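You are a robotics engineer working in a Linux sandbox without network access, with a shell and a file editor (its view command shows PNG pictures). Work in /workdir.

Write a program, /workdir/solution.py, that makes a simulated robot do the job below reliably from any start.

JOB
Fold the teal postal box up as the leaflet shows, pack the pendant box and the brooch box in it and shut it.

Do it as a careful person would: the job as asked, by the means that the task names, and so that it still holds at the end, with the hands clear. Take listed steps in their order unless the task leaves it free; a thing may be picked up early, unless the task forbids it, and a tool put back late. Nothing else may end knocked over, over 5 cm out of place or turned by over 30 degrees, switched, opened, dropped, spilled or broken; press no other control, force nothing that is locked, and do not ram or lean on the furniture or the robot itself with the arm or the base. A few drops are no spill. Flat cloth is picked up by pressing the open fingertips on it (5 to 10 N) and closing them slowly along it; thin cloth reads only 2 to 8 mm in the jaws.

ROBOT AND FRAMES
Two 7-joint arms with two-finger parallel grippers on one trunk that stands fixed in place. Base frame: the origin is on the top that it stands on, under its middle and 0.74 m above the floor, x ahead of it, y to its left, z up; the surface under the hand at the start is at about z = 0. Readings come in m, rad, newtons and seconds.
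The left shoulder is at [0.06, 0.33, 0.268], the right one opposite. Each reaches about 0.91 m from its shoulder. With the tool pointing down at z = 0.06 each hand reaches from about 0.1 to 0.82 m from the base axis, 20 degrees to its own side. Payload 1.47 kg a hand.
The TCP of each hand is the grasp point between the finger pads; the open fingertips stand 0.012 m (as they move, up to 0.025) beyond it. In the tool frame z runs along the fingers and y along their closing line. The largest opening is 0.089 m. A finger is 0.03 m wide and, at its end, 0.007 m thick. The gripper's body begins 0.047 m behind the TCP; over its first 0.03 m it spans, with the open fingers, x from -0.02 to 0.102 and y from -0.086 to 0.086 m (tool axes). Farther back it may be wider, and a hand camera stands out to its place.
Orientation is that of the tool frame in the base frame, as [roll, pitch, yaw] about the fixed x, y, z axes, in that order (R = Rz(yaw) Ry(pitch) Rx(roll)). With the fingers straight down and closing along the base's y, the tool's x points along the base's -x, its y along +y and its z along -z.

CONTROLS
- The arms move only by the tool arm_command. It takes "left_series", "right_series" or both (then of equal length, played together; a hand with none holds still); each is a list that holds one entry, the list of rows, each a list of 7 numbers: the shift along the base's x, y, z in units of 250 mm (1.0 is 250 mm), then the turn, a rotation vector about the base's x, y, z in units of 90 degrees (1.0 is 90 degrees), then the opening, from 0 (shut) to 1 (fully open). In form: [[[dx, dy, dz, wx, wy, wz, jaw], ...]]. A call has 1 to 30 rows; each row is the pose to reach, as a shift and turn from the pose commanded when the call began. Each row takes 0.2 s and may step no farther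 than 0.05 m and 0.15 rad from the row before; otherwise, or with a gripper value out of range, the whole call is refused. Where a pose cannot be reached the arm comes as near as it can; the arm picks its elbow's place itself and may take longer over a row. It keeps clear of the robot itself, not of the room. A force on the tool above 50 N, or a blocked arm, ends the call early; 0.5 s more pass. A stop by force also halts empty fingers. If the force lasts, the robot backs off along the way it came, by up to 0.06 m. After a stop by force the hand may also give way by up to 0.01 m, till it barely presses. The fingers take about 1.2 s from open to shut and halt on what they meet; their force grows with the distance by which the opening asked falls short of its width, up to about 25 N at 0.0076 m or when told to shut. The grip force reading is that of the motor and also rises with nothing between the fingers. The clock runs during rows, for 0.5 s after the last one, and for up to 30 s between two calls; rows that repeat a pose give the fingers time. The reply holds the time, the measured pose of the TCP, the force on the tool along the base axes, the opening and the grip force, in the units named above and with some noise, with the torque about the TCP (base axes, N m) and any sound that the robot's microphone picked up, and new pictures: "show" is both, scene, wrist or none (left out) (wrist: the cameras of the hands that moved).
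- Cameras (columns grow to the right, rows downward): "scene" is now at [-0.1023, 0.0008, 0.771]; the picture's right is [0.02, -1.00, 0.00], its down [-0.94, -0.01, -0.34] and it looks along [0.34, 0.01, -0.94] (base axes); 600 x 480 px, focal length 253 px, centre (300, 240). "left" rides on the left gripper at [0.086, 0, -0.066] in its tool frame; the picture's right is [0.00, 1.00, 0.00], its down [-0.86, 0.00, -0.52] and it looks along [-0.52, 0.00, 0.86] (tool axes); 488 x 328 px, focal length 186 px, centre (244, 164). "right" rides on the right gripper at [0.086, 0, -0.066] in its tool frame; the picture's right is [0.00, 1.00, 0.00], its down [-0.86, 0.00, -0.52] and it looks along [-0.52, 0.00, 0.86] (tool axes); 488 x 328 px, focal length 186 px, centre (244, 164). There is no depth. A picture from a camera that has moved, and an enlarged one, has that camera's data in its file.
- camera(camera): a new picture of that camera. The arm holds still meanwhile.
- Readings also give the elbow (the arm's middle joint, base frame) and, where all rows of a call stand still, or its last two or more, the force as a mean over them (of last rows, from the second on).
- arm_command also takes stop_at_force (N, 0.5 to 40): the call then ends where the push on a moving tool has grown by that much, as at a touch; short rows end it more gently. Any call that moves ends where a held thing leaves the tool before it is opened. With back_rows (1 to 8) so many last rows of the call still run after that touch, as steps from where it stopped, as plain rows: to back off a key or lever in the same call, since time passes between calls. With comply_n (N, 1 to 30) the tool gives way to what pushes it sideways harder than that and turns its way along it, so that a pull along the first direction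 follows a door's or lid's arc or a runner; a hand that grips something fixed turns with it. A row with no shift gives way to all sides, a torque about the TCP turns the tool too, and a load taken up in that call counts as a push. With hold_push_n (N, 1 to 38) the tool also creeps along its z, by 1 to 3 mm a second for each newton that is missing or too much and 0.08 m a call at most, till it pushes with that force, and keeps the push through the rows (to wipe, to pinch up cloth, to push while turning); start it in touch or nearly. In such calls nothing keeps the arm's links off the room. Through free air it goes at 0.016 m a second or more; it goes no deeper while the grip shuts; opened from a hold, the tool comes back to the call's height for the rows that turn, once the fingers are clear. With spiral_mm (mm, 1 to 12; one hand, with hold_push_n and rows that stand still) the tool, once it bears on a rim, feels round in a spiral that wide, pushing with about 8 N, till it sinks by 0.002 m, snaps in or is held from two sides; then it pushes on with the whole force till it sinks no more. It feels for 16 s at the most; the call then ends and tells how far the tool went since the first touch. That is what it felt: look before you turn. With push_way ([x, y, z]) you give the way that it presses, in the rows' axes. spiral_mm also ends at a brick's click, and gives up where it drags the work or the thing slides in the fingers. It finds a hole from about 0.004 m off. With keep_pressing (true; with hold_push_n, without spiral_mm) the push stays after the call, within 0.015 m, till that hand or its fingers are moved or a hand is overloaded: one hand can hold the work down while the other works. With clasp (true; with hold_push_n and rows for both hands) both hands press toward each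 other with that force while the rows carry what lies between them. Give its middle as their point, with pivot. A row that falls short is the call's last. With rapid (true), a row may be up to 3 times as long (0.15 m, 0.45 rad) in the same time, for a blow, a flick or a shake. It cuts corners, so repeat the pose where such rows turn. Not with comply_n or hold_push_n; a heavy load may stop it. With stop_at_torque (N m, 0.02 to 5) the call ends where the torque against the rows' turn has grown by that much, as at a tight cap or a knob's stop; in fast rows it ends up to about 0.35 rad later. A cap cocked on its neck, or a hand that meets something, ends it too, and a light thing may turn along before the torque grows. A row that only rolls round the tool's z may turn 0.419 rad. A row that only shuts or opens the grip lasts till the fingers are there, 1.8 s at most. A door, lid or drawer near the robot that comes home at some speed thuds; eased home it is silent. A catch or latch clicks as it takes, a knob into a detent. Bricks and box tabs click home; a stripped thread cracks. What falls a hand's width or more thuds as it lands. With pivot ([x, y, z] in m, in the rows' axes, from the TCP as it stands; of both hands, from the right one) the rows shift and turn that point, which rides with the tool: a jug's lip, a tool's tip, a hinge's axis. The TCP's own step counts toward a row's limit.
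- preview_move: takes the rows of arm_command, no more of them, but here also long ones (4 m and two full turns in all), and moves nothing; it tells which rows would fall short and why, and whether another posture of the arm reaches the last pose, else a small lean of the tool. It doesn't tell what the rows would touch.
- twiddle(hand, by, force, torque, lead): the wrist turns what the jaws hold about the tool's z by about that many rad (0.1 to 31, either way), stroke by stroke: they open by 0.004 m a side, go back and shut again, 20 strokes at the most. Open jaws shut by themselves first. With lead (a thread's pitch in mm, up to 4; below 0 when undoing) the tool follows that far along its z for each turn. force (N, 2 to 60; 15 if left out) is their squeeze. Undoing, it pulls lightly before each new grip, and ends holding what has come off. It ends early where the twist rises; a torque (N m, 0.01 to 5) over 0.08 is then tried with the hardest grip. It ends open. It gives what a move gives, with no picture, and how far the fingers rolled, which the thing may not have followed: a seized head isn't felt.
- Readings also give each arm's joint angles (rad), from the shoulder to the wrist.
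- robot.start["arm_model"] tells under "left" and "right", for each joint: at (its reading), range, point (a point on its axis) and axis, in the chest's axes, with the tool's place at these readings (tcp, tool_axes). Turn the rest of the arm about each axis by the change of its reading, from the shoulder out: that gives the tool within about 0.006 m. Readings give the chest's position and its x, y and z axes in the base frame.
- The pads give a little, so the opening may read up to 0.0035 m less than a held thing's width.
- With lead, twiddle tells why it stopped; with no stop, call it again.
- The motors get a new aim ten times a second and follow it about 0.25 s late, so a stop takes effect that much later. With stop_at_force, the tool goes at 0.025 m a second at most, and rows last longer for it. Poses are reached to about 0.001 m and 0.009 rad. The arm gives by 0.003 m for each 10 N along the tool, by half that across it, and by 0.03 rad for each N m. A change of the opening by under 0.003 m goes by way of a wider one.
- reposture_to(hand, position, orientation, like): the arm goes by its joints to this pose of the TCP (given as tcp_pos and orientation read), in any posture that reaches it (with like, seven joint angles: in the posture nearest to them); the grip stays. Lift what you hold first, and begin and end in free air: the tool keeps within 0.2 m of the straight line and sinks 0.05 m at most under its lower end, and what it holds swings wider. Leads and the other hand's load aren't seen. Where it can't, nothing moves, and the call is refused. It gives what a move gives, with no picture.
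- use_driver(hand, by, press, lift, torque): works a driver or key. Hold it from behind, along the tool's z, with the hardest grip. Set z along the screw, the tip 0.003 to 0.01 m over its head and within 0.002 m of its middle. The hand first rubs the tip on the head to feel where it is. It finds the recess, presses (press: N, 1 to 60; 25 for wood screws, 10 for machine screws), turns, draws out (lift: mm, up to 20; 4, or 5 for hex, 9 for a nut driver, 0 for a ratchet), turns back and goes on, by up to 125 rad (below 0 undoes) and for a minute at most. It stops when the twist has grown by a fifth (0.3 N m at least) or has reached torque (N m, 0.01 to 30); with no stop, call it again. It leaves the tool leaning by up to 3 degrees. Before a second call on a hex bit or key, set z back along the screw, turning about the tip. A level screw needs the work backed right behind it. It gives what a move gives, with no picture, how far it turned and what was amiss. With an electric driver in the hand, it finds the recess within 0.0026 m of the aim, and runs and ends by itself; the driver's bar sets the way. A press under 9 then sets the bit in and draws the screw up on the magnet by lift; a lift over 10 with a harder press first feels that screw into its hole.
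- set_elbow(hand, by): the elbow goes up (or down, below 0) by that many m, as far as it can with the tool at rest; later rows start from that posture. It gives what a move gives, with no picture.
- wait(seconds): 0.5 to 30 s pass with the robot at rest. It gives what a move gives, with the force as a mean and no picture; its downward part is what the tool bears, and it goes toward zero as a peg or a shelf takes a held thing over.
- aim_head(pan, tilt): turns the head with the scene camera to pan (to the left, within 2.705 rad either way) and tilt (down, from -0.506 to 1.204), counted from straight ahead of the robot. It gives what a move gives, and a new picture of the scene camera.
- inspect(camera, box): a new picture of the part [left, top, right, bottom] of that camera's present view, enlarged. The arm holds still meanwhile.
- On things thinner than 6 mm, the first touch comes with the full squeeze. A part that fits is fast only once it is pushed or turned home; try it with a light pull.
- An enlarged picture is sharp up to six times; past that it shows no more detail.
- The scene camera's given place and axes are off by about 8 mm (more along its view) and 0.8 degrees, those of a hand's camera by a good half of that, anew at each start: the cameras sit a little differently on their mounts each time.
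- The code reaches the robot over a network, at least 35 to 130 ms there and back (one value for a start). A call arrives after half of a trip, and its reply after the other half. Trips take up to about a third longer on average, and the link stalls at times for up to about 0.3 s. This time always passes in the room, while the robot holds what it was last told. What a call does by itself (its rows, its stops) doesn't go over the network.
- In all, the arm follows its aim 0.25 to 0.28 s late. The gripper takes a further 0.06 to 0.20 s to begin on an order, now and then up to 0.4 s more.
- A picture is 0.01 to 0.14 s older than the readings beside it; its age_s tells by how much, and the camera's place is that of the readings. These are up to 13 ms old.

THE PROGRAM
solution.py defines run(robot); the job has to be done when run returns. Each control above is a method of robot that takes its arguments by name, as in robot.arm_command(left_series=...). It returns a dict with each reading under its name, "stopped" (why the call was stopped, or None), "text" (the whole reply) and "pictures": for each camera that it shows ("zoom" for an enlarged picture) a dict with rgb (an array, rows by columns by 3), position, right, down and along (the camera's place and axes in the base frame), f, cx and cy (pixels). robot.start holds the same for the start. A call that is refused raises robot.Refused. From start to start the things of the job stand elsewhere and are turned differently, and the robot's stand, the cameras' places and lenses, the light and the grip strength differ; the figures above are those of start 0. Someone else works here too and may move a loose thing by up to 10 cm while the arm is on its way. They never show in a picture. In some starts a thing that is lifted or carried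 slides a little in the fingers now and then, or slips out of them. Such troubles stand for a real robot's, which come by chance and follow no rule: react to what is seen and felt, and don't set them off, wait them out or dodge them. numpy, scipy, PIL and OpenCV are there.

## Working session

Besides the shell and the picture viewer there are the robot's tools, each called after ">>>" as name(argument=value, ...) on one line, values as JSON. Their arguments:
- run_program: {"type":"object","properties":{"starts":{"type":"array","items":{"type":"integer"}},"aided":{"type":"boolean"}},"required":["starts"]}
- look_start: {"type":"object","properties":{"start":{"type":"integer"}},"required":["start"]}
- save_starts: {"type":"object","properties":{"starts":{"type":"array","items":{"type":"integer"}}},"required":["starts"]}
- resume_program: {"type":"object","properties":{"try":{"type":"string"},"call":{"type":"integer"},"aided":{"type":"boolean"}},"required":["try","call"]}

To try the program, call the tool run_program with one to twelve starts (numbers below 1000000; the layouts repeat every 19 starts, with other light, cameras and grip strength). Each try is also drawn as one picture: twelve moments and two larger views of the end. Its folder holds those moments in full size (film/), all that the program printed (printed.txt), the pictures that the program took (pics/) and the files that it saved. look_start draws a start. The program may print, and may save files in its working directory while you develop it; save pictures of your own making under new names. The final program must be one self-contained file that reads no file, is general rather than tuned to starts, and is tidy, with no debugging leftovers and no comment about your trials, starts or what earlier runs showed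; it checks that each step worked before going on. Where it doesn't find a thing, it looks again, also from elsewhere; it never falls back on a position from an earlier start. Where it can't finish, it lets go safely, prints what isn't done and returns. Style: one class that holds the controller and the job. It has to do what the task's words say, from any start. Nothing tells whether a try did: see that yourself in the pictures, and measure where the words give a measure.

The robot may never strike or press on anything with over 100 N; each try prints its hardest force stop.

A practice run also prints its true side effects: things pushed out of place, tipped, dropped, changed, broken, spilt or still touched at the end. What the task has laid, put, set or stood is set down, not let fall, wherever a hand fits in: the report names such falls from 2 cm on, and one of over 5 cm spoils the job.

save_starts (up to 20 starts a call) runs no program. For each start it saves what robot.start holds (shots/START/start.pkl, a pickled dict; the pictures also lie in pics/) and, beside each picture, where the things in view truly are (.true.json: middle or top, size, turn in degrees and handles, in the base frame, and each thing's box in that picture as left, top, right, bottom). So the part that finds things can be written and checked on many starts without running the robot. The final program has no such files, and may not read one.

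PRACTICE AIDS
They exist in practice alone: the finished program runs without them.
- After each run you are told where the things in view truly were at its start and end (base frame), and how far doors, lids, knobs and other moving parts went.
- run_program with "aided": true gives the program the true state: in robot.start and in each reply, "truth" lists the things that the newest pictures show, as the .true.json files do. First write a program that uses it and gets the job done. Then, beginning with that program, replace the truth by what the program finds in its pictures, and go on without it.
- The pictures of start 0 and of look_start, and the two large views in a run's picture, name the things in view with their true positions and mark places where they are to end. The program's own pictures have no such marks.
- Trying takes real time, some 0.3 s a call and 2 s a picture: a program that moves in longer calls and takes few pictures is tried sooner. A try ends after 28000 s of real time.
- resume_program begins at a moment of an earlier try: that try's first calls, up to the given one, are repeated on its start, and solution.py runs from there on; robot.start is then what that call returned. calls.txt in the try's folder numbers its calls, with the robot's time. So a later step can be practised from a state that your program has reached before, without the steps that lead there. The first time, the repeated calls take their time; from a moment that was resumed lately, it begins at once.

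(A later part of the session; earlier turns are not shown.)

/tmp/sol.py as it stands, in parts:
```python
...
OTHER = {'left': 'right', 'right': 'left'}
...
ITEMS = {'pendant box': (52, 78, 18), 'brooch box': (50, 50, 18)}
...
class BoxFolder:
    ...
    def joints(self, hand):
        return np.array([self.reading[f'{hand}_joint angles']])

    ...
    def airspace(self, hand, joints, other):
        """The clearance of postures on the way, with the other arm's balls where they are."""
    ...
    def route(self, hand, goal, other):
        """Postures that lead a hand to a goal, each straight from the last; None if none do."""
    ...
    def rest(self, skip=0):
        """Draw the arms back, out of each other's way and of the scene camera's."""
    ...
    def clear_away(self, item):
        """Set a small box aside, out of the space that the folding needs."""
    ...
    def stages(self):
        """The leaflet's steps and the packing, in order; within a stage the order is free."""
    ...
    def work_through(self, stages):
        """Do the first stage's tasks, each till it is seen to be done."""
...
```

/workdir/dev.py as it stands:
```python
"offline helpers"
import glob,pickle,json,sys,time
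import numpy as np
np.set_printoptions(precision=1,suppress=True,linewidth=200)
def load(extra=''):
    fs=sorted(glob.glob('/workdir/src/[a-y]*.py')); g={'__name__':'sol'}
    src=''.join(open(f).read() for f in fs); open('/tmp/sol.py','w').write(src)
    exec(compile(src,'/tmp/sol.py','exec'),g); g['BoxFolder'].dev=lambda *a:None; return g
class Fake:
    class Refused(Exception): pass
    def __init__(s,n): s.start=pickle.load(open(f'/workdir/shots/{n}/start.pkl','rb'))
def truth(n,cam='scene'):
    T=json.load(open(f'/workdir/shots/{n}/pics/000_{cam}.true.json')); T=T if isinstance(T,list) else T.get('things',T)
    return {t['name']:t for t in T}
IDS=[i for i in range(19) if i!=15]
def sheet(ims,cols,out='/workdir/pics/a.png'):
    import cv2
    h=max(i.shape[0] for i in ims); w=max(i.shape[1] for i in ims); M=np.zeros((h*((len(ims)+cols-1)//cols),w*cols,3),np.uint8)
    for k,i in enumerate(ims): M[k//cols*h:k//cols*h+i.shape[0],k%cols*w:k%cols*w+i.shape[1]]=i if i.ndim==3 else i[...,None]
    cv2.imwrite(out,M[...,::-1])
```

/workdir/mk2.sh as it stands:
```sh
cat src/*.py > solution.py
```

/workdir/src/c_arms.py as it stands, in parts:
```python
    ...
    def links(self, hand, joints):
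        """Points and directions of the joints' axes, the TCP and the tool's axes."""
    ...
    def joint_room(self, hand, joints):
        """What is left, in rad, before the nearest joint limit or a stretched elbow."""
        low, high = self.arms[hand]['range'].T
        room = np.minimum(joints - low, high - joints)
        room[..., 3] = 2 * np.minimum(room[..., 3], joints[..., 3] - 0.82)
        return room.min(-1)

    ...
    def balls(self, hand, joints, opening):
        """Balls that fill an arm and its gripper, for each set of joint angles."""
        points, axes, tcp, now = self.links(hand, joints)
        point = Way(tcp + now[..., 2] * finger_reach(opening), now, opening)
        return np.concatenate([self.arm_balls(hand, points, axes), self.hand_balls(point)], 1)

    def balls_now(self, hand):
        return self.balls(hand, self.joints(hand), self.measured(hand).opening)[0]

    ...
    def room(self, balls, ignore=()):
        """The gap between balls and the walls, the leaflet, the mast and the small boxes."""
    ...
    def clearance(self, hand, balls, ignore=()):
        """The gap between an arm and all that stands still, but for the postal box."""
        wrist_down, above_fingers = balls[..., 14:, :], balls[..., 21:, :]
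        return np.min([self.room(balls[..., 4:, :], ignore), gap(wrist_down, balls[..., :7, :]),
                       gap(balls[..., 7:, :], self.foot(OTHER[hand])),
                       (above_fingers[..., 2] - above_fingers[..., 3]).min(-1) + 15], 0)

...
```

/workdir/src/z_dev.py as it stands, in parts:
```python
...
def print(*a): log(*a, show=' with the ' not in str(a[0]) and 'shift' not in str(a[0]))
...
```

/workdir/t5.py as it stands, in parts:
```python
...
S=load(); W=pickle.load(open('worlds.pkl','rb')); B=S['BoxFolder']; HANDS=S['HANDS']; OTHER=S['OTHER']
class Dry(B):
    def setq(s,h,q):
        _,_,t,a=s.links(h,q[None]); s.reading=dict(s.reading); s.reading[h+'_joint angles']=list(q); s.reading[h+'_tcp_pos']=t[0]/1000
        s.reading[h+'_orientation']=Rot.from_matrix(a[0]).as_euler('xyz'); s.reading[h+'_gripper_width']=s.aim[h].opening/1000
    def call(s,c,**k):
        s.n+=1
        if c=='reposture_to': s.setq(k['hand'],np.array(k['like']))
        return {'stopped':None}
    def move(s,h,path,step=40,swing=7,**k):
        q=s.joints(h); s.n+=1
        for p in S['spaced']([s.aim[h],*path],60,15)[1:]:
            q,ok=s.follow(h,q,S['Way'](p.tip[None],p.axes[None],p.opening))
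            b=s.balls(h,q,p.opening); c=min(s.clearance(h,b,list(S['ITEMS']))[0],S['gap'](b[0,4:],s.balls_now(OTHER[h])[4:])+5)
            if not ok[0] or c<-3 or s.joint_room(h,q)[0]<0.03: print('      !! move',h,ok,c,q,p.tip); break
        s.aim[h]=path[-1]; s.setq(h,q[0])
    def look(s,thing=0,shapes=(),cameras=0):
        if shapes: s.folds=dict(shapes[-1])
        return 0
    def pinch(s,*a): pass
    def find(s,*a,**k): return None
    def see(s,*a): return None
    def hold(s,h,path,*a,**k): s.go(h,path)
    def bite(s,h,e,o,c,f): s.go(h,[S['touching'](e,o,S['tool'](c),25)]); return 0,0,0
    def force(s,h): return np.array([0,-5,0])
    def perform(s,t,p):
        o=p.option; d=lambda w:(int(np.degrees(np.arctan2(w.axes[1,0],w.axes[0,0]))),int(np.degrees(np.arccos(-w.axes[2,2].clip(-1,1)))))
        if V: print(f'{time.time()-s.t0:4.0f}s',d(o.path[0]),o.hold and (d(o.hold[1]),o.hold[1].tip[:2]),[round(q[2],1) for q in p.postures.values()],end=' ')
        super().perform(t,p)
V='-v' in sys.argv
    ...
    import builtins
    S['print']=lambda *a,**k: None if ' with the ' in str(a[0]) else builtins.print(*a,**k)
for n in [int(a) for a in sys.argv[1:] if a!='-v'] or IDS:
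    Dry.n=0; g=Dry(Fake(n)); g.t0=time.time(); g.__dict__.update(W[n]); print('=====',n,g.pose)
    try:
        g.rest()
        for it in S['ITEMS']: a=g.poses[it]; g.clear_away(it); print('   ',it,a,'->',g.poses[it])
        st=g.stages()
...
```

```bash
cd /workdir; python - <<'EOF'
s=open('t5.py').read()
a=s.index("            b=s.balls(h,q,p.opening)"); b=s.index("        s.aim[h]=path[-1]")
s=s[:a]+"""            b=s.balls(h,q,p.opening); I=list(S['ITEMS']); o=s.balls_now(OTHER[h]); gp=S['gap']
            c=dict(room=s.room(b[:,4:],I)[0],own=s.clearance(h,b,I)[0]+5,other=min(gp(b[0,4:17],o[4:]),gp(b[0,17:],o[4:17])),hands=gp(b[0,17:],o[17:])+12,joint=s.joint_room(h,q)[0]*100 if ok[0] else -1)
            k=min(c,key=c.get)
            if c[k]<s.worst[0]: s.worst=(c[k],k,h,q[0],p.tip,s.task,np.argmin([s.room(x[None],I) for x in b[0,4:]])+4)
"""+s[b:]
s=s.replace("        super().perform(t,p)","        s.task=t.name; super().perform(t,p); s.task='after '+t.name\n        if s.worst[0]<4: print('      !!',*s.worst); s.worst=(99,)")
s=s.replace("class Dry(B):","class Dry(B):\n    worst=(99,); task='start'")
s=s.replace("        for it in S['ITEMS']: a=g.poses[it]; g.clear_away(it); print('   ',it,a,'->',g.poses[it])","        for it in S['ITEMS']: g.clear_away(it)")
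s=s.replace("S['print']=lambda *a,**k: None if ' with the ' in str(a[0]) else builtins.print(*a,**k)","S['print']=lambda *a,**k: None if ' with the ' in str(a[0]) else builtins.print(' >',a[-1],end='') if 'shift' in a[0] else builtins.print(*a,**k)")
s=s.replace("print('=====',n,g.pose)","print('==',n,g.pose,end='')")
open('t5.py','w').write(s)
EOF
export OMP_NUM_THREADS=1 OPENBLAS_NUM_THREADS=1; sh mk2.sh; (timeout 1200 python t5.py 1 13 11 0 2 3 4 5 6 > /tmp/d1.txt 2>&1 &) ; (timeout 1200 python t5.py 17 8 12 7 9 10 14 16 18 > /tmp/d2.txt 2>&1 &) ; echo
```

```text
(no output)
```

>>> run_program(starts=[0,3], aided=true)

```text
start 0: the program ran to its end; ended at 961 s after 603 calls; force stops 0; side effects: none; picture: runs/059_start0/film.png
truly, at the start (base frame, m): teal postal box middle [0.156, -0.037, 0.002], turned -78.0 degrees; pendant box middle [0.247, 0.327, 0.009], turned -158.0 degrees; teal postal box inside top [0.158, -0.037, 0.003], turned -78.0 degrees; brooch box middle [0.206, -0.262, 0.009], turned -75.0 degrees; postal box leaflet middle [0.544, 0.011, 0.133], turned -98.0 degrees; teal postal box lid flap middle [0.396, 0.016, 0.002], turned to 0.0 degrees (shut 90.0, open 0.0); teal postal box left lid wing middle [0.302, 0.096, 0.002], turned to 0.0 degrees (shut 90.0, open 0.0); teal postal box right lid wing middle [0.345, -0.097, 0.002], turned to 0.0 degrees (shut 90.0, open 0.0); teal postal box lid middle [0.321, -0.001, 0.002], turned to -0.0 degrees (shut 90.0, open 0.0); teal postal box right back ear middle [0.264, -0.125, 0.002], turned to 0.0 degrees (shut 90.0, open 0.0); teal postal box left back ear middle [0.217, 0.088, 0.002], turned to 0.0 degrees (shut 90.0, open 0.0); teal postal box back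 wall middle [0.241, -0.019, 0.002], turned to -0.0 degrees (shut 90.0, open 0.0); teal postal box right side middle [0.18, -0.144, 0.002], turned to 0.0 degrees (shut 90.0, open 0.0); teal postal box left side middle [0.133, 0.069, 0.002], turned to 0.0 degrees (shut 90.0, open 0.0); teal postal box right front ear middle [0.093, -0.163, 0.002], turned to -0.0 degrees (shut 90.0, open 0.0)
truly, at the end (base frame, m): teal postal box middle [0.262, -0.215, 0.002], turned 19.0 degrees; teal postal box inside top [0.261, -0.213, 0.003], turned 19.0 degrees; teal postal box wall top middle [0.282, -0.272, 0.047], turned to 83.2 degrees (shut 90.0, open 0.0); teal postal box lid middle [0.259, -0.208, 0.044], turned to 94.7 degrees (shut 90.0, open 0.0); teal postal box inner wall middle [0.281, -0.269, 0.025], turned to 95.9 degrees (shut 90.0, open 0.0); teal postal box front wall middle [0.283, -0.275, 0.024], turned to 89.4 degrees (shut 90.0, open 0.0); teal postal box lid flap middle [0.279, -0.264, 0.024], turned to 84.9 degrees (shut 90.0, open 0.0); teal postal box right lid wing middle [0.336, -0.183, 0.028], turned to 93.8 degrees (shut 90.0, open 0.0); teal postal box right side middle [0.343, -0.186, 0.024], turned to 89.6 degrees (shut 90.0, open 0.0); teal postal box left side middle [0.18, -0.243, 0.024], turned to 89.6 degrees (shut 90.0, open 0.0); teal postal box back wall middle [0.24, -0.153, 0.024], turned to 87.3 degrees (shut 90.0, open 0.0); postal box leaflet middle [0.55, 0.01, 0.133], turned -96.0 degrees
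truly, parts that move: teal postal box lid flap turns from 90 (shut) to 0 (open) degrees: 0 at the start, 0 to 95 on the way, 84.9 at the end; teal postal box left lid wing turns from 90 (shut) to 0 (open) degrees: 0 at the start, 0 to 168.3 on the way, 92.2 at the end; teal postal box right lid wing turns from 90 (shut) to 0 (open) degrees: 0 at the start, 0 to 169.8 on the way, 93.8 at the end; teal postal box lid turns from 90 (shut) to 0 (open) degrees: -0 at the start, -0.3 to 94.7 on the way, 94.7 at the end; teal postal box right back ear turns from 90 (shut) to 0 (open) degrees: 0 at the start, -8.6 to 167.9 on the way, 89.4 at the end; teal postal box left back ear turns from 90 (shut) to 0 (open) degrees: 0 at the start, -5.1 to 166.7 on the way, 89.4 at the end; teal postal box back wall turns from 90 (shut) to 0 (open) degrees: -0 at the start, -0.3 to 90.6 on the way, 87.3 at the end; teal postal box right side turns from 90 (shut) to 0 (open) degrees: 0 at the start, 0 to 138.6 on the way, 89.6 at the end
  setback: the fingers closed to 0 mm, not to 50 mm
The postal box is folded, packed and shut.

start 3: the program ran to its end; ended at 238 s after 135 calls; force stops 0; side effects: none; picture: runs/059_start3/film.png
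truly, at the start (base frame, m): teal postal box middle [0.236, 0.256, 0.002], turned -149.0 degrees; pendant box middle [0.47, 0.318, 0.009], turned 102.0 degrees; teal postal box inside top [0.236, 0.255, 0.003], turned -149.0 degrees; brooch box middle [0.077, 0.084, 0.009], turned 82.0 degrees; postal box leaflet middle [0.498, -0.056, 0.133], turned -149.0 degrees; teal postal box lid flap middle [0.36, 0.045, 0.002], turned to 0.0 degrees (shut 90.0, open 0.0); teal postal box lid middle [0.321, 0.111, 0.002], turned to -0.0 degrees (shut 90.0, open 0.0); teal postal box left lid wing middle [0.407, 0.159, 0.002], turned to 0.0 degrees (shut 90.0, open 0.0); teal postal box right lid wing middle [0.238, 0.059, 0.002], turned to 0.0 degrees (shut 90.0, open 0.0); teal postal box back wall middle [0.28, 0.181, 0.002], turned to -0.0 degrees (shut 90.0, open 0.0); teal postal box left back ear middle [0.373, 0.237, 0.002], turned to 0.0 degrees (shut 90.0, open 0.0); teal postal box right back ear middle [0.186, 0.126, 0.002], turned to 0.0 degrees (shut 90.0, open 0.0); teal postal box left front ear middle [0.284, 0.388, 0.002], turned to -0.0 degrees (shut 90.0, open 0.0); teal postal box left side middle [0.33, 0.312, 0.002], turned to 0.0 degrees (shut 90.0, open 0.0); teal postal box right side middle [0.142, 0.201, 0.002], turned to 0.0 degrees (shut 90.0, open 0.0); teal postal box inner wall middle [0.165, 0.375, 0.002], turned to -0.0 degrees (shut 90.0, open 0.0)
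truly, at the end (base frame, m): teal postal box middle [0.408, 0.256, 0.002], turned 151.0 degrees; pendant box middle [0.702, 0.4, 0.009], turned 90.0 degrees; teal postal box inside top [0.408, 0.254, 0.003], turned 151.0 degrees; brooch box middle [0.599, 0.199, 0.009], turned 180.0 degrees; teal postal box right side middle [0.313, 0.308, 0.002], turned to 0.4 degrees (shut 90.0, open 0.0); teal postal box right back ear middle [0.272, 0.232, 0.002], turned to 0.2 degrees (shut 90.0, open 0.0); teal postal box right front ear middle [0.355, 0.386, 0.002], turned to 0.2 degrees (shut 90.0, open 0.0); teal postal box back wall middle [0.367, 0.179, 0.002], turned to -0.0 degrees (shut 90.0, open 0.0); teal postal box left side middle [0.487, 0.213, 0.024], turned to 81.4 degrees (shut 90.0, open 0.0); teal postal box front wall middle [0.45, 0.332, 0.002], turned to 0.2 degrees (shut 90.0, open 0.0); teal postal box left back ear middle [0.447, 0.137, 0.024], turned to -0.9 degrees (shut 90.0, open 0.0); teal postal box wall top middle [0.462, 0.355, 0.002], turned to 0.0 degrees (shut 90.0, open 0.0); teal postal box right lid wing middle [0.24, 0.153, 0.002], turned to 0.3 degrees (shut 90.0, open 0.0); teal postal box left front ear middle [0.53, 0.291, 0.024], turned to -0.9 degrees (shut 90.0, open 0.0); teal postal box lid middle [0.328, 0.108, 0.002], turned to 0.0 degrees (shut 90.0, open 0.0); teal postal box inner wall middle [0.474, 0.377, 0.002], turned to 0.0 degrees (shut 90.0, open 0.0)
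truly, parts that move: teal postal box lid flap turns from 90 (shut) to 0 (open) degrees: 0 at the start, 0 to 0 on the way, -0 at the end; teal postal box lid turns from 90 (shut) to 0 (open) degrees: -0 at the start, -0.1 to -0 on the way, 0 at the end; teal postal box left lid wing turns from 90 (shut) to 0 (open) degrees: 0 at the start, 0 to 0 on the way, 0 at the end; teal postal box right lid wing turns from 90 (shut) to 0 (open) degrees: 0 at the start, 0 to 0.3 on the way, 0.3 at the end; teal postal box back wall turns from 90 (shut) to 0 (open) degrees: -0 at the start, -0 to 0.4 on the way, -0 at the end; teal postal box left back ear turns from 90 (shut) to 0 (open) degrees: 0 at the start, -5.8 to 0.1 on the way, -0.9 at the end; teal postal box right back ear turns from 90 (shut) to 0 (open) degrees: 0 at the start, 0 to 0.2 on the way, 0.2 at the end; teal postal box left front ear turns from 90 (shut) to 0 (open) degrees: -0 at the start, -5.8 to -0 on the way, -0.9 at the end
  setback: the arms find no way past each other
  setback: the arms find no way past each other
  setback: the arms find no way past each other
  setback: the arms find no way past each other
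  setback: the arms find no way past each other
  setback: the arms find no way past each other
  setback: the arms find no way past each other
  setback: the arms find no way past each other
  setback: the arms find no way past each other
  setback: the arms find no way past each other
Not done: could not fold the right side.
```

```bash
cat /tmp/d1.txt /tmp/d2.txt | uniq -c | cut -c7-
```

```text
1 == 1 [224.5  26.8  85.3] > [249. -73.  55.] > [ 299. -298.    5.]      !! -11.043159951369148 room right [ 0.5 -0.3 -0.4  2.7 -0.2  0.8  1.7] [ 386.1 -290.2  100. ] after lock the front wall 9
1  > [ 299. -198.   15.]   DONE 266 43s
1 == 13 [172.9  -9.5 117.4] > [273.  41. 177.] > [ 273. -234.   17.]   DONE 254 42s
1 == 11 [270.5 164.2 -13.7] > [220. 164. -14.] > [278. -11.   6.] > [ 278. -111.   46.] > [ 128. -136.  -44.] > [278. -36. -64.]   DONE 282 109s
1 == 0 [152.8 -29.8 282.3] > [278.  95. 362.] > [ 253. -205.  382.]      !! -16.252548756578243 joint left [ 1.  -0.2  0.3  2.7  0.  -0.   3.2] [ 221.2 -127.8  164.2] fold the back wall 35
1  > [ 253. -230.  382.]   DONE 256 54s
1 == 2 [137.4 -10.2 272.7] > [137. -10. 283.] > [ 237. -135.  341.] > [ 262. -210.  381.]      !! -1 joint left [ 0.5 -0.   0.8  2.7  0.1 -0.2  3. ] [ 232.4 -132.6  113.6] fold the back wall 35
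1  > [ 262. -235.  381.]   DONE 274 109s
1 == 3 [237.5 264.2 210.6] > [388. 239. 161.]  setback: the arms find no way past each other
9   setback: the arms find no way past each other
1    FAILED could not fold the right side 38s
1 == 4 [194.1 -12.4  80.9] > [194.  88. 121.] > [169. 113.  81.] > [119. 213. 231.]  setback: the arms find no way past each other
3   setback: the arms find no way past each other
1    FAILED could not fold the left wing and fold the right wing and fold the flap 161s
1 == 5 [143.6  94.9 -79.2] > [144.  70. -69.] > [269.  -1.   9.] > [269. -76.  -1.] > [ 319. -176.   29.]   DONE 262 79s
1 == 6 [250.2 316.  214.4] > [375. 266.  54.] > [300. 366. 194.] > [175. 241. 264.] > [350. 216. 344.]   DONE 257 57s
1 == 17 [240.6  84.2  86.7] > [291. 259. 167.] > [266. 234. 167.]   DONE 245 31s
1 == 8 [152.1  21.9  91.8] > [202.  22.  92.] > [219. -28.  82.] > [269.  97. 172.] > [294.  72. 182.]   DONE 274 82s
1 == 12 [188.  -33.7  79. ] > [288. -34.   9.] > [263. -59.  -1.] > [288. -59.  -1.]   DONE 249 63s
1 == 7 [181.7 -35.5 108.8] > [282.  89. 179.] > [257.  64. 169.]   DONE 236 44s
1 == 9 [ 97.1 167.1 245.7] > [122.  67. 236.] > [245. -76. 346.] > [ 320. -126.  396.] > [ 345. -176.  386.]   DONE 282 133s
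1 == 10 [187.4 -20.5  77.1] > [187. 104. 127.] > [187.  54.  67.] > [337. 154. 137.] > [287. 129. 157.]   DONE 270 76s
1 == 14 [244.  266.9 207.3]  setback: the arms find no way past each other
1   setback: the arms find no way past each other
1    FAILED could not fold the left side and fold the right side 158s
1 == 16 [179.8  -9.2 273.9] > [280. -34. 364.]      !! 0.40251922607421875 own left [-0.3 -0.6  1.1  2.9  1.7  0.9  1. ] [274.2  48.8  63.6] fold the back wall 9
1  > [ 305. -184.  384.]   DONE 248 52s
1 == 18 [198.3 -43.  101.7] > [298.  82. 172.] > [298.  57. 172.]   DONE 237 42s
```

```bash
cd /workdir; cat > /tmp/x.py <<'EOF'
import sys; sys.path.insert(0,'/workdir'); import os; os.chdir('/workdir')
ids=[int(a) for a in sys.argv[1:]]; sys.argv=['x','99']
src=open('t5.py').read().split("for n in [int")[0]; exec(src); globals().update({k:v for k,v in S.items() if k not in('print','__name__')})
oa=Dry.approach
class Stop(Exception): pass
def ap(s,goals,busy=None):
    r=oa(s,goals,busy)
    if not r and len(goals)==2:
        print('\n',s.pose,s.task)
        B={h:s.balls(h,goals[h][None],s.aim[h].opening)[0] for h in goals}
        for h in goals:
            o=OTHER[h]; print(h,goals[h],'tip',s.links(h,goals[h][None])[2],'air: other at goal',s.airspace(h,goals[h][None],B[o]),'other at rest',s.airspace(h,goals[h][None],s.balls_now(o)),'clr',s.clearance(h,B[h][None]),
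              'route/rest',s.route(h,goals[h],s.balls_now(o)) is not None,'route/goal',s.route(h,goals[h],B[o]) is not None, 'now vs goal',s.airspace(h,s.joints(h),B[o]))
        raise Stop
    return r
Dry.approach=ap
for n in ids:
  try:
    Dry.n=0; g=Dry(Fake(n)); g.t0=time.time(); g.__dict__.update(W[n]); g.rest()
    for it in ITEMS: g.clear_away(it)
    st=g.stages()
    while st: g.work_through(st); st.pop(0)
  except Stop: pass
EOF
export OMP_NUM_THREADS=1 OPENBLAS_NUM_THREADS=1; python /tmp/x.py 4 > /tmp/d1.txt & python /tmp/x.py 3 14; wait; cat /tmp/d1.txt
```

```text
 > [388. 239. 161.]
 [387.5 239.2 160.6] fold the right side
right [1.3 0.7 0.  1.3 0.  1.1 1.6] tip [[242.3 290.3 124.8]] air: other at goal [16.4] other at rest [-2.1] clr [16.4] route/rest False route/goal False now vs goal [46.5]
left [ 0.3  0.2  0.   2.1 -0.   1.3 -0. ] tip [[430.8 223.9 121.4]] air: other at goal [48.] other at rest [70.7] clr [116.4] route/rest True route/goal True now vs goal [-2.1]

 [244.  266.9 207.3] fold the left side
left [ 0.1 -0.3  0.   2.7 -0.   0.8  0.5] tip [[394.6 311.  124.9]] air: other at goal [32.9] other at rest [84.9] clr [143.3] route/rest False route/goal False now vs goal [-75.3]
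right [ 0.7  0.5  0.7  1.9 -1.   0.8 -1.6] tip [[243.7 233.  121.4]] air: other at goal [32.9] other at rest [-75.3] clr [55.8] route/rest False route/goal True now vs goal [49.3]
 > [194.  88. 121.] > [169. 113.  81.] > [119. 213. 231.]
 [119.1 212.6 230.9] fold the left wing
left [ 0.4 -0.5  0.   2.6 -0.   1.   1.3] tip [[348.5 208.2 189.2]] air: other at goal [87.8] other at rest [-12.5] clr [145.3] route/rest False route/goal True now vs goal [-26.]
right [ 1.2 -0.3  0.   2.6 -0.3  0.4 -2.6] tip [[240.   74.4 185.6]] air: other at goal [87.8] other at rest [-26.] clr [98.6] route/rest False route/goal True now vs goal [-12.5]
```

```bash
cd /workdir && ls && wc -l src/*.py
```

```text
chk.py
dev.py
dims.py
ed.py
exp.py
exp_all.py
exp_close.py
exp_front.py
exp_lid.py
exp_shut.py
gv.py
kin.py
kin_test.py
lib0.py
lib1.py
lib2.py
mk.sh
mk2.sh
model.py
mosaic.py
old
outline.py
pic.py
pics
runs
shots
solution.py
src
start0
t1.py
t2.py
t3.py
t4.py
t5.py
t6.py
tile.py
topview.py
worlds.pkl
  226 src/a_head.py
   36 src/b_class.py
  156 src/c_arms.py
   52 src/d_shape.py
  305 src/e_vision.py
  167 src/f_motion.py
  124 src/g_plan.py
  380 src/h_tasks.py
  303 src/i_job.py
   58 src/z_dev.py
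 1807 total
```

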